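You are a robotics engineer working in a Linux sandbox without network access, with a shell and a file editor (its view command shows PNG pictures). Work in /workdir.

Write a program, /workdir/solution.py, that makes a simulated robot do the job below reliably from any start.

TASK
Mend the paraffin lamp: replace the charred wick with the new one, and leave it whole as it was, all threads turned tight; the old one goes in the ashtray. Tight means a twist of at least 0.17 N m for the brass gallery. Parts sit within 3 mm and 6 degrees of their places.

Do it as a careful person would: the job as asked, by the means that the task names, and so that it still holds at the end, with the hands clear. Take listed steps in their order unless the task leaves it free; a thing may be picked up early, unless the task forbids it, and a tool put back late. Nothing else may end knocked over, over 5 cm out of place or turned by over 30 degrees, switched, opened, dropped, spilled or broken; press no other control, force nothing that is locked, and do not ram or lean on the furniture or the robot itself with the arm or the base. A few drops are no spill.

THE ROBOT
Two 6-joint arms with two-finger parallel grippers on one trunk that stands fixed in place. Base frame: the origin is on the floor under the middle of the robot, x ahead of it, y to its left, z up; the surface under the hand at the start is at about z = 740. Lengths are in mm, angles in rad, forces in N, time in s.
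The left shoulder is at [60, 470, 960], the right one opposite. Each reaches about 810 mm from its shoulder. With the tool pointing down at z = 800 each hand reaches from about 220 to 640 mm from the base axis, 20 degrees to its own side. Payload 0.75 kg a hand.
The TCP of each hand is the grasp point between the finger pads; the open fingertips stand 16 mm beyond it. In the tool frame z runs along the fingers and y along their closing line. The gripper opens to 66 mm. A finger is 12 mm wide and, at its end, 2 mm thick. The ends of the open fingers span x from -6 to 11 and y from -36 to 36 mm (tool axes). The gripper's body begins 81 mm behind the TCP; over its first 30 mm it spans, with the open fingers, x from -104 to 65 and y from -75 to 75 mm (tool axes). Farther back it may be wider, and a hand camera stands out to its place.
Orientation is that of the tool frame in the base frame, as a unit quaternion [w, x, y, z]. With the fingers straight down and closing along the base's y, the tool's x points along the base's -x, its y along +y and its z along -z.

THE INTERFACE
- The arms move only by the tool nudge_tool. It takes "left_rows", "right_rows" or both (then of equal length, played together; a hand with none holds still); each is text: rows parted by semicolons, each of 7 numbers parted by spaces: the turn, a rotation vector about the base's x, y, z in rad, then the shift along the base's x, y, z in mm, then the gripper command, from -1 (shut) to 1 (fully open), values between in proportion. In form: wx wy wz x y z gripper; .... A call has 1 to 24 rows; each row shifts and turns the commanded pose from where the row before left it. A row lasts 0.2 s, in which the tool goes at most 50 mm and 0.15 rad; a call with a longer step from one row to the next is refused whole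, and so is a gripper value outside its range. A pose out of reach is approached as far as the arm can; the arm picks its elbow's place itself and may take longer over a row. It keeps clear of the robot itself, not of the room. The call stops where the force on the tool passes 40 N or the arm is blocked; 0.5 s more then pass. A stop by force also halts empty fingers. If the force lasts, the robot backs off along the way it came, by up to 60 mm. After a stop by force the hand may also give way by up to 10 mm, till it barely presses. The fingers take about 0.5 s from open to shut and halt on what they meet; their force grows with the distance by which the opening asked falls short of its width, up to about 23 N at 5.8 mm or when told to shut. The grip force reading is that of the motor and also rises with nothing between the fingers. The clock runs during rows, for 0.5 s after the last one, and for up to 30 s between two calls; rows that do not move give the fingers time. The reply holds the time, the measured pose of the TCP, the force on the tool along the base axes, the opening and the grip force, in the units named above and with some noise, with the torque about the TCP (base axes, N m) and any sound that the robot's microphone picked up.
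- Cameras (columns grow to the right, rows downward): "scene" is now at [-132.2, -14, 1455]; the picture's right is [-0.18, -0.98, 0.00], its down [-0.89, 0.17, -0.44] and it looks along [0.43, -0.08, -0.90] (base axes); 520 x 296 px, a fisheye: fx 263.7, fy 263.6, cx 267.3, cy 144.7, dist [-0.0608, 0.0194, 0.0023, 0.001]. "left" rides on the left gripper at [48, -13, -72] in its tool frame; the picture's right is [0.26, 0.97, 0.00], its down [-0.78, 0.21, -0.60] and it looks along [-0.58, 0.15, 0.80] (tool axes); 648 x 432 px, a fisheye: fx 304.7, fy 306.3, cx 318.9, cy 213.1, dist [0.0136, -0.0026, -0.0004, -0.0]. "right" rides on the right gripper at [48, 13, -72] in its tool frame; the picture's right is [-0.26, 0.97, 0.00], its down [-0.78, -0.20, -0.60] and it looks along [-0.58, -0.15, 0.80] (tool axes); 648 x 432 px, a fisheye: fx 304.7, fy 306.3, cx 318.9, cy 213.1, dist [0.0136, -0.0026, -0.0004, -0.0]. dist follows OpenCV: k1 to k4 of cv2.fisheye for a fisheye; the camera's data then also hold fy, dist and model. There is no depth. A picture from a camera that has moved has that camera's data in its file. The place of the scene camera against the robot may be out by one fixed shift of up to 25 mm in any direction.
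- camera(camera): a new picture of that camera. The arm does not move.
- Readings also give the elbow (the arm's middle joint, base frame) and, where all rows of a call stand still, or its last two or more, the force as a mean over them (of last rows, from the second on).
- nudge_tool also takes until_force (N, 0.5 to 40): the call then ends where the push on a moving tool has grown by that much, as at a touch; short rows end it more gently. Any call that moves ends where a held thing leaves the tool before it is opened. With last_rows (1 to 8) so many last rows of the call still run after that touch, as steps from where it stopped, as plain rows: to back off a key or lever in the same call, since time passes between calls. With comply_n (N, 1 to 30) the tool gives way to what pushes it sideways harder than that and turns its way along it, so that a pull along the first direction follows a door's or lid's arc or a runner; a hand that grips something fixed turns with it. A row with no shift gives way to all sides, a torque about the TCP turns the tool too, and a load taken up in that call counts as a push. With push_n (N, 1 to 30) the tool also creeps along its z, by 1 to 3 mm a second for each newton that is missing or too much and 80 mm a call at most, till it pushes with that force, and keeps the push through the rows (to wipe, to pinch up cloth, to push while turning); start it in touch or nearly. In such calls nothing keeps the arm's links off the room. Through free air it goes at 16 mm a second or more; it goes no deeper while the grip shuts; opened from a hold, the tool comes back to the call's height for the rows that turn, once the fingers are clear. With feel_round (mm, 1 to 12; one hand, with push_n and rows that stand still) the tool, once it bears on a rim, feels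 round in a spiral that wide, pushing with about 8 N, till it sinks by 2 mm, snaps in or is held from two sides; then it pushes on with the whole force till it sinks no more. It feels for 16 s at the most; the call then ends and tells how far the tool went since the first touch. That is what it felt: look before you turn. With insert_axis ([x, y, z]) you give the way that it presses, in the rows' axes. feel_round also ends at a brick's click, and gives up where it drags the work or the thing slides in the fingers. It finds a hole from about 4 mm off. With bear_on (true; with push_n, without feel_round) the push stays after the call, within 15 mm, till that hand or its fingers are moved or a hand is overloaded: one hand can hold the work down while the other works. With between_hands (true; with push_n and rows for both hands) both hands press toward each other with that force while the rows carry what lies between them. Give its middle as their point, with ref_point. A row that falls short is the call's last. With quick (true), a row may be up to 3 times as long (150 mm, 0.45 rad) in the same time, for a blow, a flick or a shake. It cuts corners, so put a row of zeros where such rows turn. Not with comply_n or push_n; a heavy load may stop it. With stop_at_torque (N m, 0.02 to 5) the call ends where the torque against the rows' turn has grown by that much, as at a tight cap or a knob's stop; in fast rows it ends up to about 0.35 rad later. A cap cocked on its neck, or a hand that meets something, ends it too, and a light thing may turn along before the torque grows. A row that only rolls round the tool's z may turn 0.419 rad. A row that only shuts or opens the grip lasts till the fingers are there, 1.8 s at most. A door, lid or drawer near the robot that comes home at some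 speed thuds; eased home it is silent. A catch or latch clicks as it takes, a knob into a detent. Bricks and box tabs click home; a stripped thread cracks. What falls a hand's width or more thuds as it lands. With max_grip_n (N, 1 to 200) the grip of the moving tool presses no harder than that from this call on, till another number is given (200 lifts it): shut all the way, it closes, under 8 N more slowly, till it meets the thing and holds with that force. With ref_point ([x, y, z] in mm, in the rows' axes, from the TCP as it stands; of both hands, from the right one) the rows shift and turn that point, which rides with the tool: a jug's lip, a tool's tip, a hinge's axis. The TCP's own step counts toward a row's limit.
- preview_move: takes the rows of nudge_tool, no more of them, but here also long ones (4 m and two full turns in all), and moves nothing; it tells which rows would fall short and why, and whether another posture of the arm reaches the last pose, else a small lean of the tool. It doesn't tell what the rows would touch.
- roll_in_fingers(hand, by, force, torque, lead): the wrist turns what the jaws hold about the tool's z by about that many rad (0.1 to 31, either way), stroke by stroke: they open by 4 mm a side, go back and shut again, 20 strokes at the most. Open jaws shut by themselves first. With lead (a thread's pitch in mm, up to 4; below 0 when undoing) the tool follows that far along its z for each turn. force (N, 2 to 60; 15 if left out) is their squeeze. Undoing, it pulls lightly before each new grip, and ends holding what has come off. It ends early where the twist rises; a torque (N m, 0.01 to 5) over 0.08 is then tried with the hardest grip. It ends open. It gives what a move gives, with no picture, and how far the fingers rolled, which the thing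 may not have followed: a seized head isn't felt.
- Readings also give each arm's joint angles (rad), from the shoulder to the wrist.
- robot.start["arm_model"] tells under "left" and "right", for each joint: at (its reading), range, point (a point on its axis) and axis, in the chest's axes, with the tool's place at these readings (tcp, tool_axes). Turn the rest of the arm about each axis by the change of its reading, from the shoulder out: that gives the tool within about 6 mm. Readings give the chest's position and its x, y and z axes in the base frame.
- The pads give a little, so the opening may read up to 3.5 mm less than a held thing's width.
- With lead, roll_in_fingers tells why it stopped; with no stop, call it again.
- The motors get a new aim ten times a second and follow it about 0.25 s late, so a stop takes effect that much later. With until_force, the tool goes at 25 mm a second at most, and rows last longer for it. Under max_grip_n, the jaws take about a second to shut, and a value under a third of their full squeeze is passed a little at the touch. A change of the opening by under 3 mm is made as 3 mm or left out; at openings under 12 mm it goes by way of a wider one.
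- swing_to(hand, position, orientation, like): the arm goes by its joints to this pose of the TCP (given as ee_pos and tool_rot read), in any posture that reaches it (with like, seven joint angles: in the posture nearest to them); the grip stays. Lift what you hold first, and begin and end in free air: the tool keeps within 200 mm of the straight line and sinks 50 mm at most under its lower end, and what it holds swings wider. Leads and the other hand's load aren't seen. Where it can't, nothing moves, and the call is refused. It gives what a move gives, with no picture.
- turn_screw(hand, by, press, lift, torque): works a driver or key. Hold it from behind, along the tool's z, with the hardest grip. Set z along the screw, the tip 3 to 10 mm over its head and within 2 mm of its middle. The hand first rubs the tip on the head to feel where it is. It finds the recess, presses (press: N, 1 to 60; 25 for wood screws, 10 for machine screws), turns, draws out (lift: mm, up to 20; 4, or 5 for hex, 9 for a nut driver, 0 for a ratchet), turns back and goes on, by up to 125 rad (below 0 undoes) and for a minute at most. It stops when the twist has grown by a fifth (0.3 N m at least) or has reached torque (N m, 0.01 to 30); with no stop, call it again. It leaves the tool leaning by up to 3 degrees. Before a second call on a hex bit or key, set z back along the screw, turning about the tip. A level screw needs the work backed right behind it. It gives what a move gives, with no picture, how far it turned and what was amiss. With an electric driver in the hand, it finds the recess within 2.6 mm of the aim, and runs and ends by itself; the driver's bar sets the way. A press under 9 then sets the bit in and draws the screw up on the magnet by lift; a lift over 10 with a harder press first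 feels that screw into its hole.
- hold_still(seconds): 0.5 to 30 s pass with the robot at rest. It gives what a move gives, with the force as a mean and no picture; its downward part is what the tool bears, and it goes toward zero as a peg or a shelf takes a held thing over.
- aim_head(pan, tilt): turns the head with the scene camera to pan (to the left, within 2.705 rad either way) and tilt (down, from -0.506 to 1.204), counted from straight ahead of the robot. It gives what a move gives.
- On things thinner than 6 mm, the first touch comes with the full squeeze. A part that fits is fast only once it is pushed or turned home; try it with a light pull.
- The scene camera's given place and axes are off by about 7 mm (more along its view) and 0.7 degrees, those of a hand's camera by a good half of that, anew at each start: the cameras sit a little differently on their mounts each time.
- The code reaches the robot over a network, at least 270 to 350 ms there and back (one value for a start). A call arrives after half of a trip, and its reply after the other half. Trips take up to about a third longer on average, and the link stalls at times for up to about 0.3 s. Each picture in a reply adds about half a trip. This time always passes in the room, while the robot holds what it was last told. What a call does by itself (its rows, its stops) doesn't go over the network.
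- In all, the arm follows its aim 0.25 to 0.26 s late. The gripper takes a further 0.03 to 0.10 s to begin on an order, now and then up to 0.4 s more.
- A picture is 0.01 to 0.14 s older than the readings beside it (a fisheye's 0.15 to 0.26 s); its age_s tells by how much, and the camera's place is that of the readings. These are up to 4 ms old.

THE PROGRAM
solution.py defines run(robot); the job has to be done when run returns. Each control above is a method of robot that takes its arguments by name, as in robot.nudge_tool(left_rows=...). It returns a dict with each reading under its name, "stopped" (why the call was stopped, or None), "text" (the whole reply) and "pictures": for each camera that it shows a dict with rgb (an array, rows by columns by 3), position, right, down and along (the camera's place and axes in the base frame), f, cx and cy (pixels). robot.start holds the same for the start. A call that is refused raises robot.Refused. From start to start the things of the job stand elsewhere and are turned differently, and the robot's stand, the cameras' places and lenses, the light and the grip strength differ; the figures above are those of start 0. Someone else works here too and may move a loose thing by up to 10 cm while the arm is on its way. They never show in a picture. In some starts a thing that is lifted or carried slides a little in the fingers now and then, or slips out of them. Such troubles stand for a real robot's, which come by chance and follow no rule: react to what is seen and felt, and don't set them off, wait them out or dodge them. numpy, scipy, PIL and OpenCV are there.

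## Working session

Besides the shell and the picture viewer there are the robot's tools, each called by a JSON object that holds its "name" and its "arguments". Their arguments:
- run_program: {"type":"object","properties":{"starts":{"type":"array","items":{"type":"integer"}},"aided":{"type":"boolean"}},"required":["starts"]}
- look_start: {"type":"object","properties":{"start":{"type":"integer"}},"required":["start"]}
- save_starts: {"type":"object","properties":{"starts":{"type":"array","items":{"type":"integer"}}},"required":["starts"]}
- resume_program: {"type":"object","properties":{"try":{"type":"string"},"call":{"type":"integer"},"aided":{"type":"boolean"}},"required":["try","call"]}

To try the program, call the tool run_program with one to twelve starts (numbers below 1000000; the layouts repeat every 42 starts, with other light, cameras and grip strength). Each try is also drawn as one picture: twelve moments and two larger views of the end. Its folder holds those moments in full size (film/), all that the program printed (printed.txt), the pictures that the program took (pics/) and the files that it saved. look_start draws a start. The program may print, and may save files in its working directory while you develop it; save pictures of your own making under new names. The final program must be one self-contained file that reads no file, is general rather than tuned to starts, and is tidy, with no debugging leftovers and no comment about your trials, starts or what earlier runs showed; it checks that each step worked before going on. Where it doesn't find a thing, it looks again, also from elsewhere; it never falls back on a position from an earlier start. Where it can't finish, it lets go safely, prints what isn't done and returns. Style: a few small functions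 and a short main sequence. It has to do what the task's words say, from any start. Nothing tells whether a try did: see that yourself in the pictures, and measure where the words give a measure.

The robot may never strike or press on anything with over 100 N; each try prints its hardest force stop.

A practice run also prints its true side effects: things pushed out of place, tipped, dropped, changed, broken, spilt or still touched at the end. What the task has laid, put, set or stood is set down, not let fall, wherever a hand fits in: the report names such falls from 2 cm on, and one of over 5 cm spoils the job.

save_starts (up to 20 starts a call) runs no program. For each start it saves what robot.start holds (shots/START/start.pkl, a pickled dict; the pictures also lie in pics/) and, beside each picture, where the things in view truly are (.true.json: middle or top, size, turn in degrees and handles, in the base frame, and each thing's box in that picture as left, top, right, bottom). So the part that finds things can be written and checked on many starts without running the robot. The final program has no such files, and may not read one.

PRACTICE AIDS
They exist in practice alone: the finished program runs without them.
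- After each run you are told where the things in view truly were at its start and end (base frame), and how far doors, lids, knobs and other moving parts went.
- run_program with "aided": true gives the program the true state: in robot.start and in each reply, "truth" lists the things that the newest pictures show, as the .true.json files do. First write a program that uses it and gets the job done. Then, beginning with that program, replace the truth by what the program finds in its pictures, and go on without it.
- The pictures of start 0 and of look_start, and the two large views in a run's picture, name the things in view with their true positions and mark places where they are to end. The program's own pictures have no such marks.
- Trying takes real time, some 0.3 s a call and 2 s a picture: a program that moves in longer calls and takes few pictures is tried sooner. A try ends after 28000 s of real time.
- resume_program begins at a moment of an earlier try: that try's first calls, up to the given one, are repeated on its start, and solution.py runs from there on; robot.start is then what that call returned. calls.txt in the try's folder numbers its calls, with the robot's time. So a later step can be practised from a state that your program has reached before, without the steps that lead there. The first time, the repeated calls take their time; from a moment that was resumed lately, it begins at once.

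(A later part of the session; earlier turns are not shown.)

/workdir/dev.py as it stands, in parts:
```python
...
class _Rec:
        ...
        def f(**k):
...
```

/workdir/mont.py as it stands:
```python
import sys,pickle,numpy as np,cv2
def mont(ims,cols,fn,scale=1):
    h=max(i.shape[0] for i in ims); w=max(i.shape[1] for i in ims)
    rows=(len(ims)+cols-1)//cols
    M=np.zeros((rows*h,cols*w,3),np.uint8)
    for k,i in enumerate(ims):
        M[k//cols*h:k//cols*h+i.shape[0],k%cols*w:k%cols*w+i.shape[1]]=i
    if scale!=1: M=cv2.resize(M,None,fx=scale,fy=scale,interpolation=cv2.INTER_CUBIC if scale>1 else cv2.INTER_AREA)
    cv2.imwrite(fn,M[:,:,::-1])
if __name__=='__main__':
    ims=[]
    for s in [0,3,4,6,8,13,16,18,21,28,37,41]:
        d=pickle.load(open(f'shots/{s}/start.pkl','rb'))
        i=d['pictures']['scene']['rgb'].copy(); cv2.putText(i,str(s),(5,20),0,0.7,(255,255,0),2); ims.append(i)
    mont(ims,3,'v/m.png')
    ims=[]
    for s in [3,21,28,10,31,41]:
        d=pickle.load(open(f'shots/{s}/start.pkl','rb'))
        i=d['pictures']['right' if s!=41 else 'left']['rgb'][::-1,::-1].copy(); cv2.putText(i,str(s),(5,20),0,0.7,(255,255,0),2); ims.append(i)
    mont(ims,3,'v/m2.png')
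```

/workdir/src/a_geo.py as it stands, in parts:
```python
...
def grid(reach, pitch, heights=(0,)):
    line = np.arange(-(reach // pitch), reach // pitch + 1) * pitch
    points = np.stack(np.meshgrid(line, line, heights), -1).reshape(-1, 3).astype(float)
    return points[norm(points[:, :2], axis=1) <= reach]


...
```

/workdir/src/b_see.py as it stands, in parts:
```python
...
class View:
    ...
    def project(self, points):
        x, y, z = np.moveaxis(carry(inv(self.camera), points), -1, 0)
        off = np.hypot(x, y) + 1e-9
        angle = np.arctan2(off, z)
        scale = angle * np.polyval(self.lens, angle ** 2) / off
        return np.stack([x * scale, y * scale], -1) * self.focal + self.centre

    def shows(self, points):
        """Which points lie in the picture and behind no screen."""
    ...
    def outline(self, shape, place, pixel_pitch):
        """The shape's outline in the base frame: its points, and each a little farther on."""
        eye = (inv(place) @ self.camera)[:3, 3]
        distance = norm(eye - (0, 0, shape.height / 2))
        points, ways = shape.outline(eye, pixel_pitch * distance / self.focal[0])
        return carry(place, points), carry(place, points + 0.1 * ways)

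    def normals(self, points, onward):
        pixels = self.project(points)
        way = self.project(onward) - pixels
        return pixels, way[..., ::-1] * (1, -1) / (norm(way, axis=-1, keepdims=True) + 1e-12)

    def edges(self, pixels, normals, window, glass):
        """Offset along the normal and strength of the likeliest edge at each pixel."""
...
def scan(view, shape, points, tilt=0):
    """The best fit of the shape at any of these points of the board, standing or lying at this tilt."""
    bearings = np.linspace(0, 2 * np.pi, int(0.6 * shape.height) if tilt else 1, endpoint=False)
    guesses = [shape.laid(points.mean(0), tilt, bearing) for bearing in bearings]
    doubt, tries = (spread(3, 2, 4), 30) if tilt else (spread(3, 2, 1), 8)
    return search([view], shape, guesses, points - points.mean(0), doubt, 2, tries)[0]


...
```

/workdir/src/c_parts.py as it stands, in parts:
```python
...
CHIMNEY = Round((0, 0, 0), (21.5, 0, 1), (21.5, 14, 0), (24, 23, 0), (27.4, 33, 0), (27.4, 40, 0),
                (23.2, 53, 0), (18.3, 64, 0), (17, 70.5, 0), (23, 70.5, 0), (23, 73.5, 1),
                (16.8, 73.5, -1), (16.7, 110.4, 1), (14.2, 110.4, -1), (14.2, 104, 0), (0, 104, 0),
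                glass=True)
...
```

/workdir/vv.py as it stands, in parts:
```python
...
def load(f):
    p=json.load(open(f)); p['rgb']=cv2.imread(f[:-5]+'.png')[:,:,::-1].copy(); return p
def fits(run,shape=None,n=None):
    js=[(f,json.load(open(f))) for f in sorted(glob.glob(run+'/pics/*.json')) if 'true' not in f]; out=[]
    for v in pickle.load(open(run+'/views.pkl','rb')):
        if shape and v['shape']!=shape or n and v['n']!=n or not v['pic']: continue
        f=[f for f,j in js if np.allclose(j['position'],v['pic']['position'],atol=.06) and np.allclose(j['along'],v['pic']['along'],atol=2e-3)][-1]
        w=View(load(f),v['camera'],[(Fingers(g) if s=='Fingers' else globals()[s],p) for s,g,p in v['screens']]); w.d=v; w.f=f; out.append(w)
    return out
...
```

View /workdir/runs/029_start22/film.png

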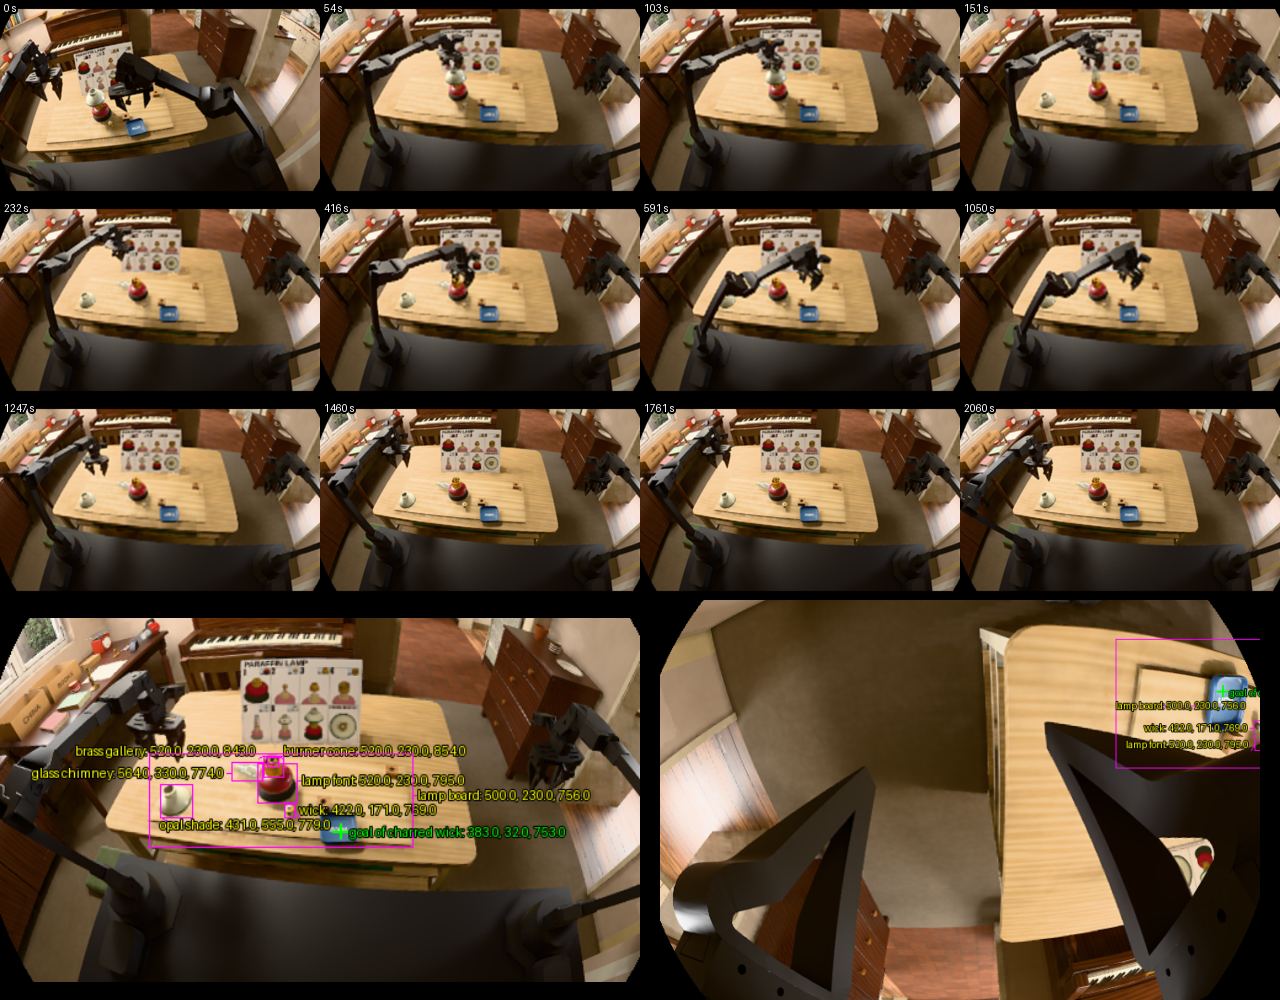

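```bash
cd /workdir && sed -n '104,175p' runs/029_start22/trace.txt | cut -c1-220; python - <<'E'
import pickle,numpy as np
L=pickle.load(open('runs/029_start22/log.pkl','rb'))
for name,k,r in L[1:]:
    if 91<=r['n']<=95: print(r['n'],name,{a:(b[:900] if isinstance(b,str) else b) for a,b in k.items()},r['text'][:900],'\n')
E
```

```text
   [83] travel foot [511.5 230.2 978.3] z [  8.6  -4.4 -56.5] j6 0.080 w 65.7 F [-0.6, 0.3, -0.9] T [-0.03, -0.06, 0.03]
      [84] lower [-3.4 -0.3 34.4] 0.0 [5.0, -3.1, 3.1]
      [85] lower [-2.6 -0.7 28.3] 0.0 [2.6, -1.3, 3.3]
      [86] lower [-2.  -1.1 20. ] 0.0 [2.0, -1.0, 3.8]
      [87] lower [-0.2  0.1 10.4] 0.0 [1.9, -1.7, 4.3]
      [88] lower [-0.1 -0.   4.8] 0.0 [0.9, -1.2, 5.0]
      [89] lower [-0.6  0.2  1.9] 0.0 [2.1, -1.6, 4.5]
      [90] lower [-0.  -0.1 -0.6] 0.0 [1.8, -1.0, 3.7]
   [91] lower -> -0.6 foot [517.  230.4 936.8] z [ 10.2  -4.5 -56.2] j6 0.082 w 65.7 F [2.6, -1.4, 0.4] T [-0.07, 0.1, 0.01]
   [91] straddle foot [517.  230.4 936.8] z [ 10.2  -4.5 -56.2] j6 0.082 w 65.7 F [2.6, -1.4, 0.4] T [-0.07, 0.1, 0.01]
      [92] truth glass chimney [520.0, 231.0, 903.0] yaw -94.0 tilt 0 foot 848.0
   [92] shut_on foot [516.8 230.1 936.8] z [ 10.2  -4.6 -56.2] j6 0.080 w 32.7 F [1.5, -0.2, 0.9] T [0.17, -0.03, 0.1]
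      [93] truth glass chimney [522.0, 230.0, 932.0] yaw -94.0 tilt 0 foot 877.0
      [94] truth glass chimney [564.0, 330.0, 774.0] yaw -7.0 tilt 98 foot 729.0
   [94] !! nudge_tool stopped=stopped in row 5 (left hand): the held thing left the tool; the commanded pose is now the measured one ['stopped in row 5 (left hand): the held thing left the tool; the commanded pose is now
the left hand was stopped in row 5 (left hand): the held thing left the tool; the commanded pose is now the measured one
   [96] MISHAP t=237
   [99] travel foot [451.4 326.7 950.2] z [  0.1   0.2 -57.3] j6 0.084 w 66.0 F [-7.2, 2.1, -2.6] T [-0.04, -0.08, 0.04]
   [100] fit CHIMNEY at [404.9 121.1 748.9] d=[-106.4 -175.6   -0.1] tilt 0.3 sup 0.19/0.16 n 227 (1.3s)
   [101] travel foot [454.  407.2 950.6] z [  0.1  -0.  -57.3] j6 0.084 w 66.0 F [-1.2, 0.2, -3.3] T [0.02, -0.14, 0.01]
   [102] fit CHIMNEY at [399.6 181.6 748.6] d=[-117.3 -216.    -0.4] tilt 0.2 sup 0.15/0.14 n 105 (1.3s)
   [103] travel foot [ 441.4  247.8 1009.7] z [  0.2  -0.3 -57.3] j6 0.080 w 66.0 F [3.2, -1.8, 1.4] T [0.02, 0.15, 0.0]
   [104] fit CHIMNEY at [359.7  90.9 749.1] d=[-149.8 -103.2    0.1] tilt 0.3 sup 0.17/0.17 n 202 (1.4s)
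   [105] travel foot [432.2 173.3 916.2] z [ -0.4   0.3 -57.3] j6 0.079 w 66.0 F [-1.2, 0.5, -0.2] T [-0.08, -0.03, 0.07]
   [106] fit CHIMNEY at [397.7  62.7 748.8] d=[-92.2 -59.2   0.1] tilt 0.1 sup 0.13/0.13 n 174 (1.5s)
   [107] travel foot [426.8  48.7 915.9] z [ -0.3   0.2 -57.3] j6 0.080 w 66.0 F [-4.2, 5.4, -0.8] T [-0.05, -0.09, 0.02]
   [108] fit CHIMNEY at [394.8  61.7 748.6] d=[-96.3  81.8  -0.1] tilt 0.4 sup 0.21/0.20 n 227 (1.5s)
   [109] travel foot [412.7 311.8 954.6] z [  0.4  -0.2 -57.3] j6 0.082 w 66.0 F [-2.0, 0.0, -2.4] T [-0.08, -0.08, 0.03]
   [110] fit CHIMNEY at [525.8 160.5 748.3] d=[  34.7 -118.    -0.4] tilt 0.1 sup 0.19/0.16 n 128 (1.3s)
   [111] travel foot [418.4 475.4 921.2] z [  0.3  -0.  -57.3] j6 0.087 w 66.0 F [-5.3, -0.1, -1.6] T [-0.07, -0.12, 0.08]
   [112] fit CHIMNEY at [279.4 636.2 748.7] d=[-217.4  163.4    0. ] tilt 0.0 sup 0.18/0.16 n 81 (1.1s)
   [113] travel foot [457.9 324.7 944.5] z [ -0.1   0.  -57.3] j6 0.080 w 66.0 F [7.6, -3.4, 1.0] T [0.1, 0.06, 0.05]
   [114] fit CHIMNEY at [580.4 210.5 781.3] d=[ 14.4 -86.2  -0. ] tilt 97.3 sup 0.36/0.33 n 61 (46.0s)
   [115] travel foot [449.9 409.5 949.7] z [ -0.2   0.  -57.3] j6 0.082 w 66.0 F [1.8, -1.1, -0.9] T [0.06, -0.05, 0.05]
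   [116] fit CHIMNEY at [536.1 275.  781.5] d=[ -35.6 -122.6    0.1] tilt 99.3 sup 0.30/0.29 n 97 (43.6s)
   [117] travel foot [ 443.3  249.8 1010.5] z [  0.2  -0.2 -57.3] j6 0.072 w 66.0 F [4.0, -2.3, 3.0] T [0.01, 0.15, 0.05]
   [118] fit CHIMNEY at [500.5  72.7 781.5] d=[ -63.7 -121.4    0.1] tilt 98.3 sup 0.25/0.24 n 84 (39.3s)
   [119] travel foot [428.5 172.9 913.8] z [ -0.6   0.4 -57.3] j6 0.082 w 66.0 F [-5.8, 4.1, -1.9] T [0.09, 0.11, 0.05]
   [120] fit CHIMNEY at [540.1 344.5 781.3] d=[ -4.6 222.6   0.2] tilt 96.7 sup 0.25/0.21 n 130 (53.0s)
   [121] travel foot [430.3  46.4 917.2] z [  0.1  -0.3 -57.3] j6 0.080 w 66.0 F [9.1, -10.0, 2.5] T [0.05, 0.01, 0.01]
   [122] fit CHIMNEY at [424.2  61.9 781.3] d=[-121.7   82.     0.1] tilt 96.8 sup 0.27/0.22 n 88 (59.6s)
   [123] travel foot [410.3 311.2 953.9] z [ -0.2   0.  -57.3] j6 0.084 w 66.0 F [-3.5, -0.6, -1.0] T [-0.02, 0.02, 0.19]
   [124] fit CHIMNEY at [537.6 276.  780.5] d=[-8.3 -2.5 -0.6] tilt 99.3 sup 0.33/0.30 n 134 (53.4s)
   [125] travel foot [419.3 476.1 921.9] z [  0.6   0.  -57.3] j6 0.087 w 66.0 F [1.5, 0.3, 0.3] T [-0.05, 0.08, 0.03]
   [126] fit CHIMNEY at [706.9 336.7 780.8] d=[ 155.4 -136.1   -0.3] tilt 95.9 sup 0.30/0.29 n 142 (55.3s)
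the chimney isn't to be found
   [128] MISHAP t=560
   [131] travel foot [454.4 325.8 945.2] z [ -0.3   0.1 -57.3] j6 0.082 w 66.0 F [4.5, -2.3, 1.0] T [0.12, 0.12, 0.03]
   [132] fit CHIMNEY at [405.5 122.2 748.8] d=[-105.8 -174.5   -0.2] tilt 0.2 sup 0.19/0.17 n 233 (1.2s)
   [133] travel foot [452.6 407.5 949. ] z [ -0.   -0.  -57.3] j6 0.082 w 66.0 F [7.6, -1.8, 2.4] T [0.06, 0.11, 0.05]
   [134] fit CHIMNEY at [399.6 180.  748.4] d=[-117.3 -217.6   -0.6] tilt 0.2 sup 0.17/0.13 n 106 (1.2s)
   [135] travel foot [ 440.7  250.  1010. ] z [  0.1  -0.1 -57.3] j6 0.079 w 66.0 F [-8.9, 4.4, -3.1] T [-0.1, -0.1, -0.03]
   [136] fit CHIMNEY at [406.1  80.4 748.6] d=[-103.4 -113.7   -0.4] tilt 0.5 sup 0.19/0.19 n 203 (1.2s)
   [137] travel foot [430.9 173.4 916.6] z [ -0.2   0.1 -57.3] j6 0.080 w 66.0 F [-4.6, 2.5, -2.0] T [-0.04, -0.1, 0.14]
   [138] fit CHIMNEY at [396.9  70.8 748.3] d=[-93.  -51.   -0.4] tilt 0.6 sup 0.16/0.14 n 190 (1.4s)
   [139] travel foot [429.1  44.4 915.2] z [ -0.   -0.1 -57.3] j6 0.077 w 66.0 F [6.4, -8.1, 3.4] T [0.01, -0.01, 0.02]
   [140] fit CHIMNEY at [396.9  55.8 748.6] d=[-94.2  75.9  -0.1] tilt 0.9 sup 0.19/0.18 n 252 (1.4s)
   [141] travel foot [409.2 312.5 954.2] z [ -0.1  -0.  -57.3] j6 0.087 w 66.0 F [-1.8, -0.5, -1.4] T [0.08, 0.02, 0.1]
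   [142] fit CHIMNEY at [525.5 159.6 748.5] d=[  34.3 -118.9   -0.2] tilt 0.2 sup 0.21/0.18 n 131 (1.1s)
   [143] travel foot [419.7 477.2 920.7] z [  0.5  -0.  -57.3] j6 0.080 w 66.0 F [1.5, -1.3, -0.1] T [-0.06, 0.14, 0.07]
   [144] fit CHIMNEY at [435.7 224.  748.9] d=[ -61.1 -248.8    0.2] tilt 0.2 sup 0.23/0.18 n 97 (1.2s)
   [145] travel foot [456.9 325.6 945.4] z [ -0.4   0.3 -57.3] j6 0.080 w 66.0 F [2.1, -1.1, 0.2] T [-0.04, 0.11, 0.05]
   [146] fit CHIMNEY at [578.5 211.3 781.7] d=[ 12.5 -85.4   0.3] tilt 97.0 sup 0.34/0.30 n 61 (44.2s)
   [147] travel foot [452.2 408.4 950.5] z [  0.2  -0.  -57.3] j6 0.079 w 66.0 F [2.2, -1.8, 0.1] T [0.07, 0.01, 0.11]
   [148] fit CHIMNEY at [539.5 273.9 781.1] d=[ -32.1 -123.7   -0.3] tilt 99.9 sup 0.30/0.29 n 97 (47.2s)
   [149] travel foot [ 441.9  251.1 1008.5] z [ -0.1  -0.2 -57.3] j6 0.075 w 66.0 F [-0.9, 1.0, -0.6] T [0.01, 0.1, 0.1]
   [150] fit CHIMNEY at [499.4  72.5 781.6] d=[ -64.9 -121.6    0.2] tilt 98.6 sup 0.25/0.20 n 83 (42.0s)
   [151] travel foot [430.9 171.6 914.7] z [ -0.1   0.5 -57.3] j6 0.086 w 66.0 F [-2.8, 2.4, -0.7] T [-0.11, -0.03, 0.04]
   [152] fit CHIMNEY at [541.1 346.9 780.7] d=[ -3.5 225.1  -0.5] tilt 97.5 sup 0.25/0.24 n 142 (44.7s)
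   [153] travel foot [428.9  48.9 917.6] z [ -0.2   0.1 -57.3] j6 0.079 w 66.0 F [-12.7, 15.0, -3.5] T [0.01, -0.13, -0.06]
   [154] fit CHIMNEY at [423.2  64.  781.2] d=[-122.7   84.1    0.1] tilt 96.5 sup 0.30/0.23 n 90 (42.8s)
   [155] travel foot [411.4 309.4 955.5] z [  0.2  -0.3 -57.3] j6 0.082 w 66.0 F [-3.0, 2.1, -0.9] T [-0.12, -0.09, 0.01]
91 nudge_tool {'left_rows': '-0.00689 -0.01292 -0.00000 1.49272 -0.79603 6.42966 1.00000'} t: 224.2
left_ee_pos: [521.4, 227.8, 953.3]
left_tool_rot: [0.111, 0.204, 0.972, -0.022]
left_ft_force: [2.6, -1.4, 0.4]
left_torque: [-0.07, 0.1, 0.01]
left_grip_width: 65.7
left_grasp_force: 0.0
left_joint angles: [0.49, 0.442, 0.0, 1.323, -0.019, 1.152, 0.082]
left_elbow: [221.0, 384.2, 1206.0]
right_ee_pos: [342.1, -430.9, 1037.8]
right_tool_rot: [-0.006, -0.072, 0.997, 0.006]
right_ft_force: [0.1, 0.3, -0.6]
right_torque: [-0.03, -0.02, -0.01]
right_grip_width: 66.0
right_grasp_force: 0.0
right_joint angles: [0.129, -0.234, 0.0, 1.899, 0.012, 1.489, -0.017]
right_elbow: [48.1, -471.1, 1265.9]
left joints allow a turn about the tool's z of: [3.142, -2.967]
chest position: [-0.2, 0.0, 960.1]
chest axes: [[1.0, 0.0, 0.0], [0.0, 1.0, 0.0], [0.0, 0.0, 1.0]]
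head pan, tilt: [0.098, 0.869] 

92 nudge_tool {'left_rows': '0.00000 0.00000 0.00000 0.00000 0.00000 0.00000 -1.00000;0.00000 0.00000 0.00000 0.00000 0.00000 0.00000 -1.00000;0.00000 0.00000 0.00000 0.00000 0.00000 0.00000 -1.00000'} t: 226.2
left_ee_pos: [521.2, 227.6, 953.3]
left_tool_rot: [0.11, 0.203, 0.973, -0.024]
left_ft_force: [1.5, -0.2, 0.9]
left_mean force: [1.49, -1.12, 0.93]
left_torque: [0.17, -0.03, 0.1]
left_grip_width: 32.7
left_grasp_force: 32.6
left_joint angles: [0.49, 0.442, 0.0, 1.323, -0.017, 1.152, 0.08]
left_elbow: [221.0, 384.2, 1206.0]
right_ee_pos: [342.1, -430.9, 1037.8]
right_tool_rot: [-0.006, -0.072, 0.997, 0.006]
right_ft_force: [0.5, 0.6, -0.6]
right_mean force: [0.23, 0.01, 0.11]
right_torque: [0.0, -0.04, -0.01]
right_grip_width: 66.0
right_grasp_force: 0.0
right_joint angles: [0.129, -0.234, 0.0, 1.899, 0.012, 1.489, -0.017]
right_elbow: [48.1, -471.1, 1265.9]
left joints allow a turn about the tool's z of: [3.142, -2.967]
chest position: [-0.2, 0.0, 960.1]
chest axes: [[1.0, 0.0, 0.0], [0.0, 1.0, 0.0], [0.0, 0.0, 1.0]]
head pan, tilt: [0.098, 0.869] 

93 nudge_tool {'left_rows': '-0.00764 -0.01440 0.00021 1.47301 -0.76608 11.47603 -1.00000;0.00006 -0.00004 0.00042 -0.09126 0.08629 8.38920 -1.00000;0.00006 -0.00004 0.00051 -0.11026 0.10137 10.01238 -1.00000;0.00004 -0.00003 0.00044 -0.09355 0.08350 8.38827 -1.00000;0.00001 -0.00001 0.00019 -0.03956 0.03461 3.51753 -1.00000;0.00000 0.00000 0.00000 0.00000 0.00000 0.00000 -1.00000;0.00000 0.00000 0.00000 0.00000 0.00000 0.00000 -1.00000;0.00767 0.01438 -0.00003 -0.98746 0.52417 -7.99009 -1.00000'} t: 229.0
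left_ee_pos: [523.2, 227.0, 982.4]
left_tool_rot: [0.107, 0.203, 0.973, -0.022]
left_ft_force: [13.2, -7.9, 2.2]
left_torque: [0.14, 0.12, 0.05]
left_grip_width: 32.7
left_grasp_force: 32.7
left_joint angles: [0.49, 0.44, 0.0, 1.229, -0.017, 1.258, 0.08]
left_elbow: [220.0, 385.1, 1205.9]
right_ee_pos: [342.1, -430.9, 1037.8]
right_tool_rot: [-0.006, -0.072, 0.997, 0.006]
right_ft_force: [-0.6, 1.0, 0.3]
right_torque: [-0.01, 0.0, -0.03]
right_grip_width: 66.0
right_grasp_force: 0.1
right_joint angles: [0.129, -0.234, 0.0, 1.899, 0.012, 1.489, -0.017]
right_elbow: [48.1, -471.1, 1265.9]
left joints allow a turn about the tool's z of: [3.142, -2.967]
chest position: [-0.2, 0.0, 960.1]
chest axes: [[1.0, 0.0, 0.0], [0.0, 1.0, 0.0], [0.0, 0.0, 1.0]]
head pan, tilt: [0.098, 0.869] 

94 nudge_tool {'left_rows': '-0.00863 -0.01377 -0.00016 1.86102 1.56495 26.15855 -1.00000;0.00322 0.01247 0.02250 -1.16894 6.90830 -5.56590 -1.00000;-0.00060 0.00065 0.03133 3.16174 15.85912 -0.06849 -1.00000;-0.00089 0.00098 0.04777 4.82384 24.17098 -0.09304 -1.00000;0.00130 0.00045 0.04923 6.11962 30.63358 -0.09827 -1.00000;-0.00119 0.00140 0.06970 7.04920 35.25003 -0.08537 -1.00000;-0.00126 0.00151 0.07519 7.60884 38.01932 -0.05873 -1.00000;-0.00024 0.00888 0.07704 11.41837 38.56211 -4.62584 -1.00000;-0.00132 0.00153 0.07519 7.58461 38.29779 -0.09010 -1.00000;-0.00362 0.00138 0.08106 6.99238 35.49345 -0.10305 -1.00000;-0.00116 0.00123 0.06056 6.04684 30.82596 -0.10443 -1.00000;-0.00095 0.00096 0.04777 4.75311 24.30605 -0.09177 -1.00000;0.00429 0.00140 0.03137 2.94260 16.90397 -0.06183 -1.00000;-0.00023 0.00022 0.01129 1.10600 5.72343 -0.02398 -1.00000;-0.00222 0.01240 -0.01065 -1.68334 -6.02695 -17.99568 -1.00000'} t: 231.8
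left_ee_pos: [535.4, 293.3, 1002.2]
left_tool_rot: [0.106, 0.139, 0.984, -0.016]
left_ft_force: [-0.7, 0.8, 0.7]
left_torque: [-0.02, 0.14, -0.02]
left_grip_width: 0.0
left_grasp_force: 24.4
left_joint angles: [0.361, 0.375, 0.0, 1.262, -0.016, 1.29, 0.084]
left_elbow: [214.9, 411.0, 1217.2]
right_ee_pos: [342.1, -430.9, 1037.8]
right_tool_rot: [-0.006, -0.072, 0.997, 0.006]
right_ft_force: [0.1, 0.2, 0.1]
right_torque: [0.02, 0.01, 0.02]
right_grip_width: 66.0
right_grasp_force: 0.1
right_joint angles: [0.129, -0.234, 0.0, 1.899, 0.012, 1.489, -0.017]
right_elbow: [48.1, -471.1, 1265.9]
left joints allow a turn about the tool's z of: [3.142, -2.967]
chest position: [-0.2, 0.0, 960.1]
chest axes: [[1.0, 0.0, 0.0], [0.0, 1.0, 0.0], [0.0, 0.0, 1.0]]
head pan, tilt: [0.098, 0.869]
stopped in row 5 (left hand): the held thing left the tool; the commanded pose is now the measured one 

95 nudge_tool {'left_rows': '0.00000 0.00000 0.00000 0.00000 0.00000 0.00000 1.00000;0.00000 0.00000 0.00000 0.00000 0.00000 0.00000 1.00000;0.00000 0.00000 0.00000 0.00000 0.00000 0.00000 1.00000'} t: 234.0
left_ee_pos: [534.1, 293.2, 1001.4]
left_tool_rot: [0.103, 0.139, 0.985, -0.017]
left_ft_force: [-7.5, 1.7, -2.8]
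left_mean force: [-3.39, 1.5, -1.19]
left_torque: [-0.06, 0.03, 0.05]
left_grip_width: 66.0
left_grasp_force: 0.1
left_joint angles: [0.361, 0.375, 0.0, 1.264, -0.012, 1.295, 0.084]
left_elbow: [214.9, 411.0, 1217.2]
right_ee_pos: [342.1, -430.9, 1037.8]
right_tool_rot: [-0.006, -0.072, 0.997, 0.006]
right_ft_force: [-0.1, -0.3, 0.5]
right_mean force: [-0.02, 0.06, 0.01]
right_torque: [-0.01, 0.02, 0.03]
right_grip_width: 66.0
right_grasp_force: 0.0
right_joint angles: [0.129, -0.234, 0.0, 1.899, 0.012, 1.489, -0.017]
right_elbow: [48.1, -471.1, 1265.9]
left joints allow a turn about the tool's z of: [3.142, -2.967]
chest position: [-0.2, 0.0, 960.1]
chest axes: [[1.0, 0.0, 0.0], [0.0, 1.0, 0.0], [0.0, 0.0, 1.0]]
head pan, tilt: [0.098, 0.869] 
```

```bash
cd /workdir && grep -lE "held thing left|didn't come up" runs/0[12]*/trace.txt | while read f; do echo $f; grep -E -B4 "^the .*(held thing left|didn't come up)" $f | cut -c1-130 | head -6; done 2>/dev/null | head -120
cat > t33.py <<'E'
from vv import *
run='runs/029_start22'
W=[fits(run,'CHIMNEY',n)[0] for n in (114,116,118,120,124,126)]
mont([w.rgb.astype(np.uint8)[::-1,::-1] for w in W],3,'v/a.png',1)
E
python t33.py
```

```text
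runs/026_start49/trace.txt
   [58] shut_on foot [459.7  79.9 937.9] z [  6.6  -7.  -56.5] j6 -0.031 w 31.8 F [-7.1, 6.4, -0.2] T [-0.08, -0.21, -0.03]
      [59] truth burner cone [470.0, 79.0, 854.0] yaw -90.0 tilt 0 foot 841.0
      [59] truth glass chimney [482.0, 92.0, 906.0] yaw -89.0 tilt 20 foot 841.0
   [59] !! nudge_tool stopped=stopped in row 8 (left hand): the held thing left the tool; the commanded pose is now the measured o
the left hand was stopped in row 8 (left hand): the held thing left the tool; the commanded pose is now the measured one
runs/026_start6/trace.txt
   [99] fit WITH_CONE at [465.9 180.1 749.3] d=[ 0.2 -0.1  0.3] tilt 0.3 sup 0.70/0.42 n 464 (0.6s)
   [99] comes_off foot [465.7 179.7 835.8] z [ -0.3  -0.5 -57.3] j6 -0.009 w 51.5 F [5.2, -3.8, -2.3] T [-0.01, -0.04, -0.09]
      [100] truth brass gallery [470.0, 180.0, 847.0] yaw 39.0 tilt 0 foot 829.0
   [100] !! nudge_tool stopped=stopped in row 5 (left hand): the held thing left the tool; the commanded pose is now the measured 
the left hand was stopped in row 5 (left hand): the held thing left the tool; the commanded pose is now the measured one
--
runs/026_start79/trace.txt
      [61] truth glass chimney [520.0, 129.0, 903.0] yaw -90.0 tilt 0 foot 848.0
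   [61] shut_on foot [524.7 130.9 938.7] z [  8.6  -6.1 -56.3] j6 -0.045 w 32.8 F [7.9, -5.7, 1.4] T [0.18, 0.08, 0.03]
      [62] truth glass chimney [520.0, 130.0, 903.0] yaw -87.0 tilt 0 foot 848.0
   [62] !! nudge_tool stopped=stopped in row 7 (left hand): the held thing left the tool; the commanded pose is now the measured o
the left hand was stopped in row 7 (left hand): the held thing left the tool; the commanded pose is now the measured one
runs/029_start22/trace.txt
   [92] shut_on foot [516.8 230.1 936.8] z [ 10.2  -4.6 -56.2] j6 0.080 w 32.7 F [1.5, -0.2, 0.9] T [0.17, -0.03, 0.1]
      [93] truth glass chimney [522.0, 230.0, 932.0] yaw -94.0 tilt 0 foot 877.0
      [94] truth glass chimney [564.0, 330.0, 774.0] yaw -7.0 tilt 98 foot 729.0
   [94] !! nudge_tool stopped=stopped in row 5 (left hand): the held thing left the tool; the commanded pose is now the measured o
the left hand was stopped in row 5 (left hand): the held thing left the tool; the commanded pose is now the measured one
```

View /workdir/v/a.png

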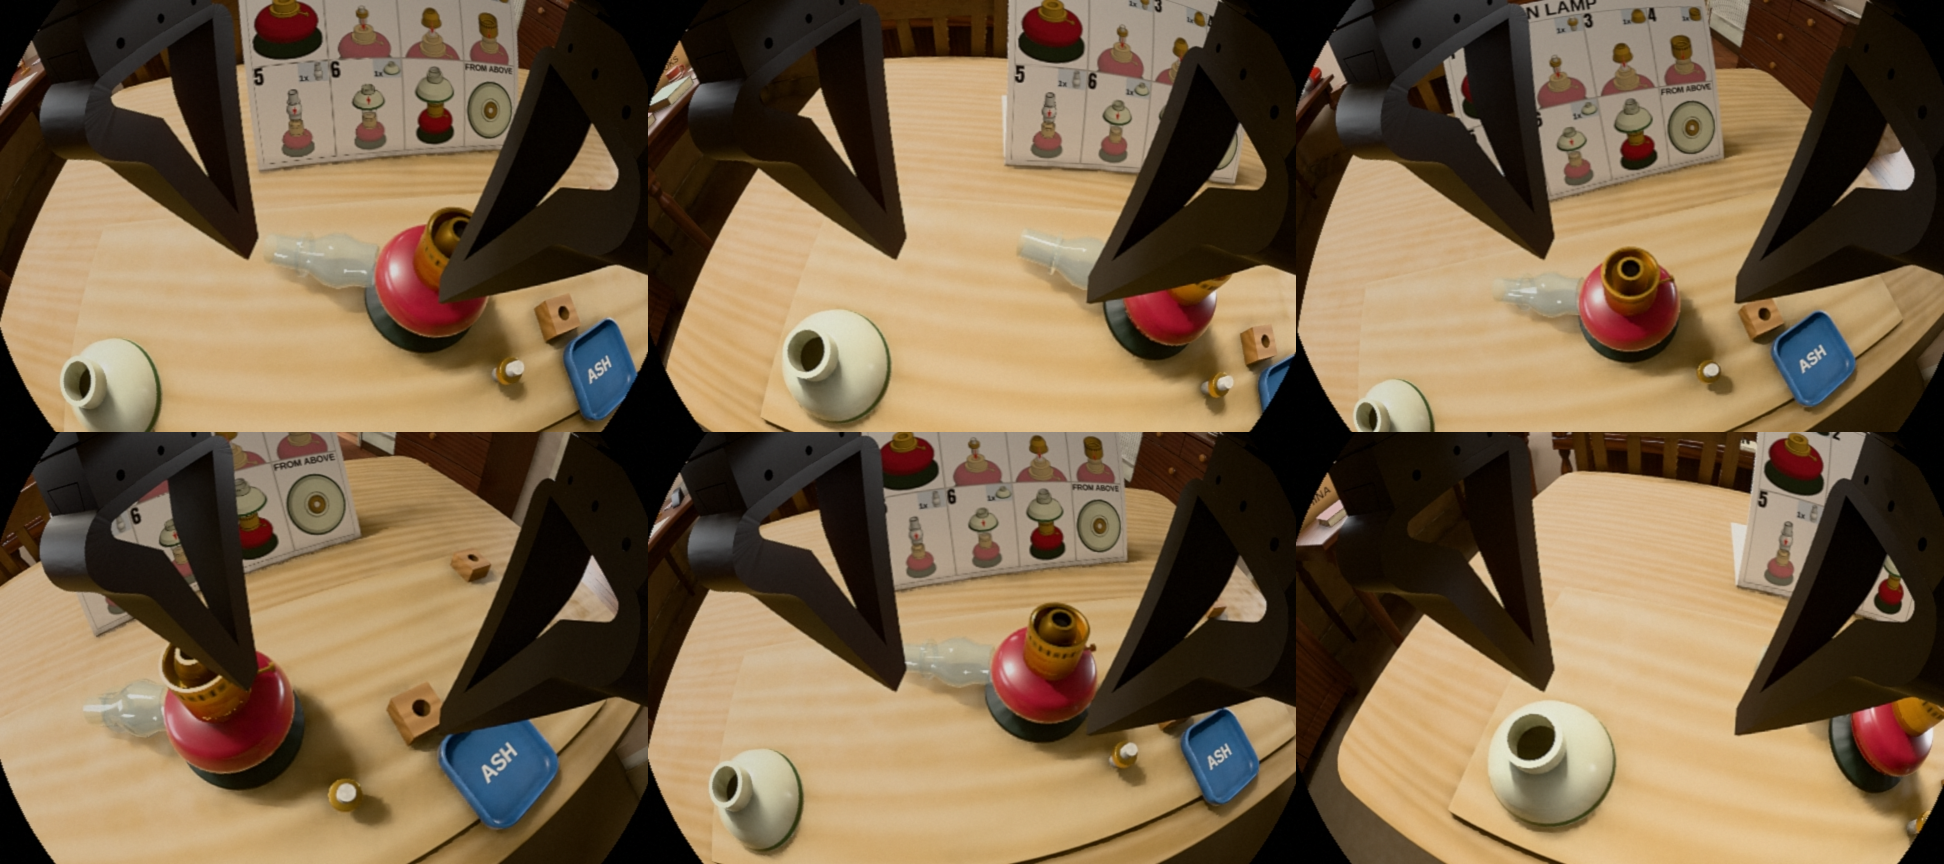

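```bash
cd /workdir && cat > t33.py <<'E'
from vv import *
run='runs/029_start22'
W=[fits(run,'CHIMNEY',n)[0] for n in (114,116,118,120,124,126)]
out=[]
def ov(w,shape,place,s=3):
    im=cv2.resize(w.rgb.astype(np.uint8),None,fx=s,fy=s,interpolation=cv2.INTER_CUBIC)
    P,_=w.outline(shape,place,3.5); v=w.shows(P); U=w.project(P)
    for u,k in zip(U,v): cv2.circle(im,tuple(np.clip(np.round((u+.5)*s-.5),-999,9999).astype(int)),1,(0,255,255) if k else (255,0,255),-1)
    a=np.clip(U.min(0)-25,0,w.size-30).astype(int)*s; b=np.clip(U.max(0)+25,30,w.size).astype(int)*s
    return im[a[1]:b[1],a[0]:b[0]][::-1,::-1]
if __name__=='__main__':
  for w in W:
    t=time.time(); f=scan(w,CHIMNEY,np.array([560,330,749.])+grid(20,2),97.5); print(f.place[:3,3],f.place[:3,2]*57,f.support,f.count,f.sure,time.time()-t)
    out.append(ov(w,CHIMNEY,f.place))
  mont(out,3,'v/a.png',1)
E
python t33.py
```

```text
[539.9 274.6 781.2] [ 20.1  52.3 -10.7] 0.2651031612435829 173 False 1.9054908752441406
[535.8 275.3 781.4] [22.9 51.4 -9.1] 0.3117796498199677 95 False 1.5579137802124023
[535.  277.6 781.7] [19.6 53.3 -5. ] 0.2722299655992644 149 False 1.5928714275360107
[544.1 276.5 781.3] [12.3 54.9 -9.1] 0.1951653395568934 163 False 1.8960411548614502
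[537.5 276.  780.7] [19.3 52.8 -9.2] 0.32646647393913447 134 False 2.050043821334839
[616.5 367.8 781.3] [-52.3 -21.4  -7.5] 0.040153282603080695 40 False 1.1670112609863281
```

View /workdir/v/a.png

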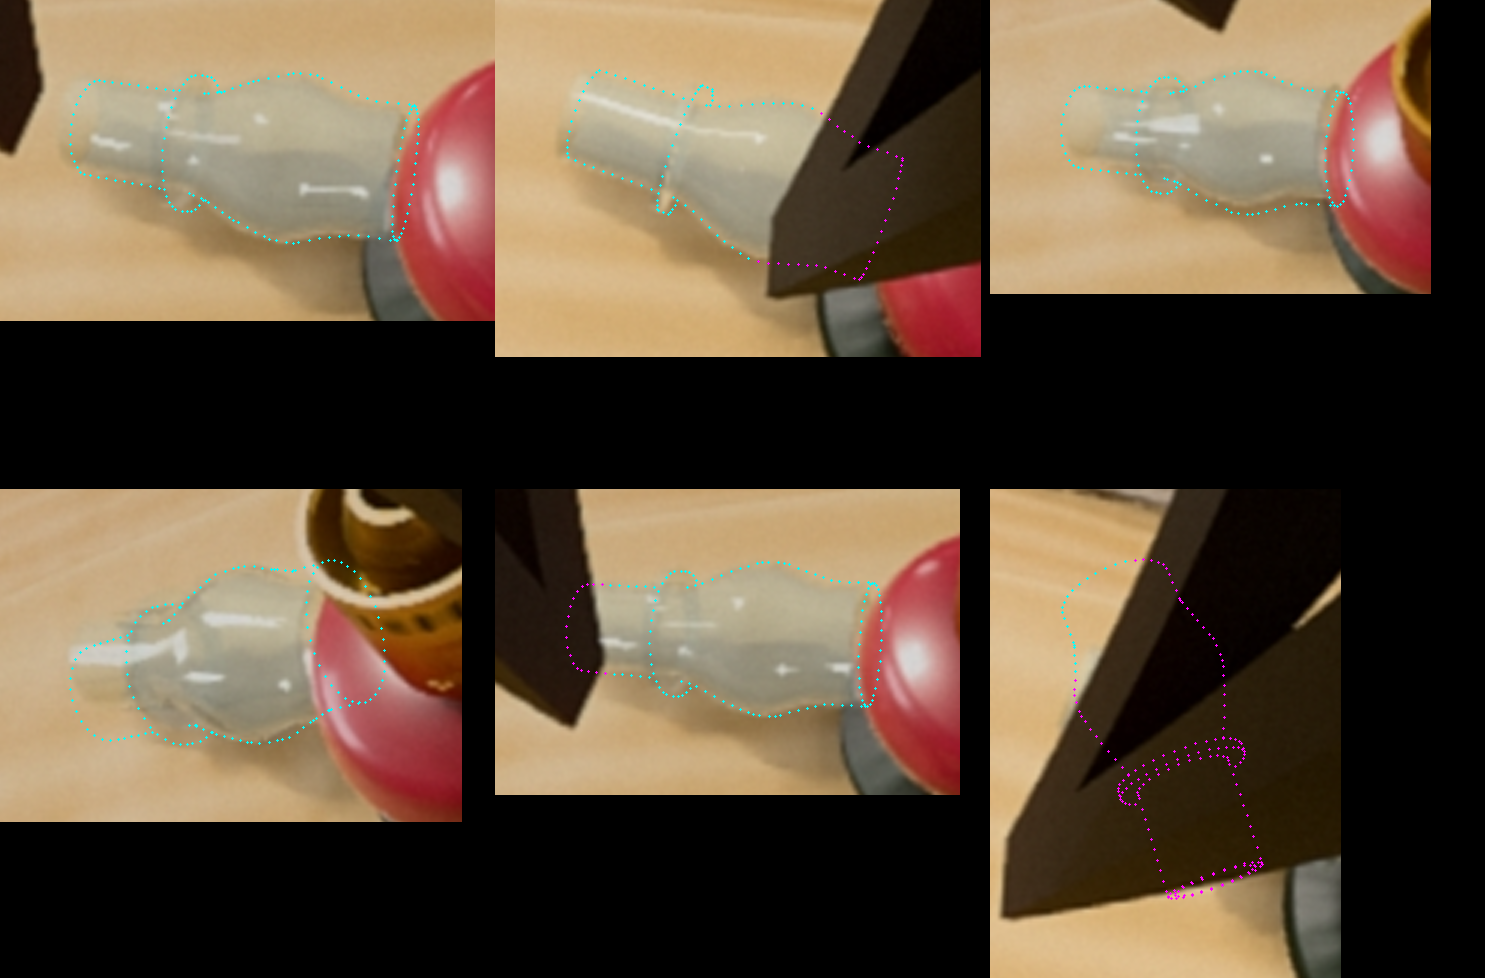

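```bash
cd /workdir && cat > t34.py <<'E'
from t33 import *
import matplotlib
E
cat > t34.py <<'E'
from t33 import *
np.set_printoptions(precision=1,linewidth=220)
def prof(w,place):
    P,O=w.outline(CHIMNEY,place,3.0); s=w.shows(P); U,N=w.normals(P[s],O[s]); off=np.arange(-6,6.1,1)
    T=cv2.remap(w.tones,(U[:,None]+N[:,None]*off[:,None]).astype(np.float32),None,cv2.INTER_LINEAR,borderMode=cv2.BORDER_REPLICATE)
    o,st=w.edges(U,N,1.0,True)
    d=T[:,3,2]-T[:,9,2]
    print('  yellow',np.median(T[...,2],0),'off',np.percentile(o,[10,25,50,75,90]),'str',np.percentile(st,[10,25,50,75,90]),'d3',np.percentile(d,[10,25,50,75,90]))
for w in W[:5]:
    f=scan(w,CHIMNEY,np.array([560,330,749.])+grid(20,2),97.5); print(f.support,f.count); prof(w,f.place)
print('false')
for w in W: print(w.d['place'][:3,3],w.d['support']); prof(w,w.d['place'])
print('upright')
for w in fits('runs/029_start14','CHIMNEY'): print(w.d['n'],w.d['place'][:3,3],w.d['support']); prof(w,w.d['place'])
E
python t34.py; grep -lE "held thing" runs/*/trace.txt runs/*/printed.txt; ls -d runs/*_start* | wc -l
```

```text
0.2651031612435829 173
  yellow [39.7 40.3 40.4 40.3 40.4 39.9 38.4 37.  34.5 32.3 30.2 27.3 24.9] off [-2.5 -2.5 -0.2  0.5  1.7] str [ 0.   0.   4.5 11.8 16.3] d3 [-10.8  -2.9   8.3  16.2  22.8]
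0.3117796498199677 95
  yellow [44.  43.3 42.3 42.1 41.5 39.8 38.1 35.1 31.7 28.9 26.2 25.  24.8] off [-2.5 -2.5 -0.   0.5  1.7] str [ 0.   0.   5.5 13.2 14.3] d3 [-12.3  -4.6   5.5  18.   21.8]
0.2722299655992644 149
  yellow [37.7 38.1 38.1 38.  37.2 37.3 36.4 35.5 35.4 35.2 33.9 31.5 29.9] off [-2.5 -2.5 -1.7  0.1  2. ] str [ 0.   0.   1.9 10.6 14.9] d3 [-10.3  -4.2   5.6  13.2  16.6]
0.1951653395568934 163
  yellow [32.  32.5 33.5 34.8 35.2 34.3 34.6 34.  33.8 32.7 32.4 32.3 32.2] off [-2.5 -2.5 -2.   0.2  1.5] str [ 0.   0.   0.7  8.  12.4] d3 [-13.7  -6.6   0.4  10.   15.5]
0.32646647393913447 134
  yellow [43.8 43.6 43.6 42.6 41.9 41.1 39.6 37.6 34.1 31.1 27.5 25.2 24.1] off [-2.5 -2.5 -0.2  0.5  1.9] str [ 0.   0.  10.1 13.2 15.9] d3 [-11.6  -3.1  12.8  19.1  23.9]
false
[580.4 210.5 781.3] 0.36447748215105397
  yellow [81.8 90.3 87.7 96.7 98.8 93.4 80.6 77.  64.6 63.8 64.2 68.3 69.8] off [-2.5 -2.5 -0.8  0.   1. ] str [ 0.   0.  27.9 39.  49.1] d3 [-32.6  -6.6  26.5  44.7  58.9]
[536.1 275.  781.5] 0.30392183741816986
  yellow [43.9 43.5 42.6 42.2 41.5 40.  38.2 35.  31.2 28.3 26.1 24.8 24.8] off [-2.5 -2.5  0.   0.6  1.6] str [ 0.   0.   5.5 13.1 14.4] d3 [-12.7  -3.6   5.3  18.1  21.8]
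[500.5  72.7 781.5] 0.24707534409310627
  yellow [49.1 49.6 49.2 46.8 44.6 39.8 41.7 35.7 33.2 32.2 37.1 29.1 16.9] off [-2.5 -2.5 -0.7  0.3  1.1] str [ 0.   0.   1.7 21.6 67.9] d3 [-22.8  -3.8   2.   21.5  91.5]
[540.1 344.5 781.3] 0.2519161480650616
  yellow [43.  45.2 46.9 47.9 47.  46.3 46.9 45.3 41.6 36.4 34.9 33.9 35.5] off [-2.5 -2.5 -0.7  0.4  1.3] str [ 0.   0.   5.7 12.2 72.9] d3 [-28.4  -2.1   7.4  16.2  74.2]
[537.6 276.  780.5] 0.3341816033408896
  yellow [43.8 43.6 43.6 42.6 41.9 41.1 39.5 37.5 34.1 31.  27.4 25.2 24.1] off [-2.5 -2.5 -0.2  0.6  2. ] str [ 0.   0.  10.5 13.2 15.9] d3 [-11.5  -3.2  12.9  19.1  24. ]
[706.9 336.7 780.8] 0.29730269053972663
  yellow [43.4 41.8 41.7 40.3 37.  35.3 32.3 31.4 35.5 36.3 37.6 37.9 37.8] off [-2.5 -2.5 -0.4  0.2  1.8] str [ 0.   0.1  5.1 12.3 14. ] d3 [-10.5  -2.4   1.1  11.8  17.3]
upright
62 [466.2 179.4 847. ] 0.6121263632912926
  yellow [45.  44.4 44.  43.4 42.3 40.6 36.7 35.4 33.2 32.  32.3 31.7 32.4] off [-2.5 -0.6 -0.1  0.2  0.9] str [ 2.9  8.5 12.4 17.2 27.7] d3 [ 3.3  9.2 15.6 21.3 31.8]
62 [465.9 179.6 847.3] 0.61165478243936
  yellow [44.8 44.4 43.9 43.4 42.3 40.7 37.1 35.4 33.2 32.2 32.2 31.7 32.3] off [-2.4 -0.5 -0.1  0.3  1. ] str [ 2.8  8.5 12.5 17.3 29.6] d3 [ 3.3  9.2 15.7 21.3 34. ]
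64 [466.3 179.6 847.7] 0.6463603979061464
  yellow [44.9 44.6 44.3 43.8 42.4 39.8 36.8 33.3 31.6 30.1 30.3 31.4 30.9] off [-2.5 -0.5 -0.   0.3  0.8] str [ 0.   8.4 13.1 19.6 35.7] d3 [-3.6  8.8 15.5 25.2 47.7]
64 [466.3 179.6 847.7] 0.6461203742671118
  yellow [44.9 44.6 44.3 43.8 42.4 39.8 36.8 33.3 31.6 30.1 30.3 31.4 30.9] off [-2.5 -0.5 -0.   0.3  0.8] str [ 0.   8.4 13.2 19.5 35.9] d3 [-3.6  8.8 15.5 25.2 47.7]
76 [532.7 515.5 773.6] 0.4920752678546338
  yellow [41.9 42.  41.9 41.8 41.  38.8 36.8 35.6 33.9 32.4 30.9 30.7 30.6] off [-2.5 -1.  -0.1  0.3  1.2] str [ 0.   2.9  9.8 14.1 20.2] d3 [-5.7  2.8 12.8 18.1 25.3]
88 [537.2 516.3 748. ] 0.5462100290641747
  yellow [40.6 40.5 40.4 40.4 39.7 37.3 33.6 31.7 28.4 25.4 24.4 24.2 24.9] off [-2.5 -0.8 -0.1  0.3  1.2] str [ 0.   4.2 10.7 17.  20.7] d3 [-6.7  4.2 12.7 21.2 27.4]
88 [537.1 516.3 748. ] 0.5471295976451893
  yellow [40.6 40.5 40.4 40.4 39.6 37.3 33.6 31.7 28.4 25.4 24.4 24.2 24.9] off [-2.5 -0.8 -0.   0.3  1.2] str [ 0.   4.3 10.8 16.9 21. ] d3 [-6.7  4.2 12.7 21.2 27.4]
471 [537.2 516.3 748.1] 0.5148677145310185
  yellow [40.8 40.7 40.6 40.4 39.9 37.5 33.8 32.  29.  26.  24.8 24.3 25.1] off [-2.5 -0.9 -0.1  0.4  1.1] str [ 0.   3.8 10.6 16.8 20.7] d3 [-7.3  2.8 12.6 21.1 27.1]
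487 [535.8 516.5 748.9] 0.4829528497468052
  yellow [41.7 41.7 41.6 41.  40.  38.2 35.  33.  30.4 31.  33.1 35.8 36.4] off [-2.5 -1.2 -0.3  0.1  0.6] str [ 0.   2.2 10.2 16.8 26.9] d3 [-4.3  1.  11.2 21.3 29.4]
489 [535.7 515.7 748.7] 0.5338122913009304
  yellow [41.7 41.9 41.6 41.4 40.7 38.  34.6 32.9 29.7 27.1 26.  26.  26.8] off [-2.5 -1.  -0.1  0.2  1. ] str [ 0.   2.2 11.5 16.9 20.2] d3 [-6.5  2.9 13.9 21.9 26.4]
502 [466.2 182.6 877.9] 0.5452056749034753
  yellow [37.1 36.7 36.  35.2 34.3 31.7 28.1 24.4 22.1 20.4 20.1 20.1 20.6] off [-2.5 -0.9 -0.2  0.2  0.8] str [ 0.   6.3 11.8 17.1 39.2] d3 [ 2.3  8.8 15.  22.4 47.6]
504 [467.1 178.8 880.9] 0.5580484916376965
  yellow [36.9 36.8 36.6 36.1 34.4 32.2 29.  25.6 22.4 21.1 19.9 19.8 20.2] off [-2.1 -0.7 -0.1  0.3  0.9] str [ 2.   6.2 11.8 18.6 34.5] d3 [ 2.3  7.7 14.6 23.  38.1]
521 [467.1 179.2 847.2] 0.647322726538648
  yellow [44.8 45.  44.7 44.2 42.9 39.8 36.6 33.1 31.  30.1 30.4 30.7 29.9] off [-2.5 -0.6 -0.1  0.2  0.7] str [ 0.   8.8 13.4 18.5 32.2] d3 [-2.4  9.4 16.7 23.2 39.7]
521 [467.1 179.2 847.1] 0.6489335070241041
  yellow [44.8 45.  44.8 44.2 42.9 39.8 36.6 33.  31.  30.  30.4 30.7 29.9] off [-2.5 -0.6 -0.1  0.3  0.7] str [ 0.   8.8 13.4 18.5 32. ] d3 [-2.4  9.4 16.7 23.2 39.4]
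runs/026_start49/trace.txt
runs/026_start6/trace.txt
runs/026_start79/trace.txt
runs/029_start22/trace.txt
runs/026_start6/printed.txt
runs/026_start79/printed.txt
66
```

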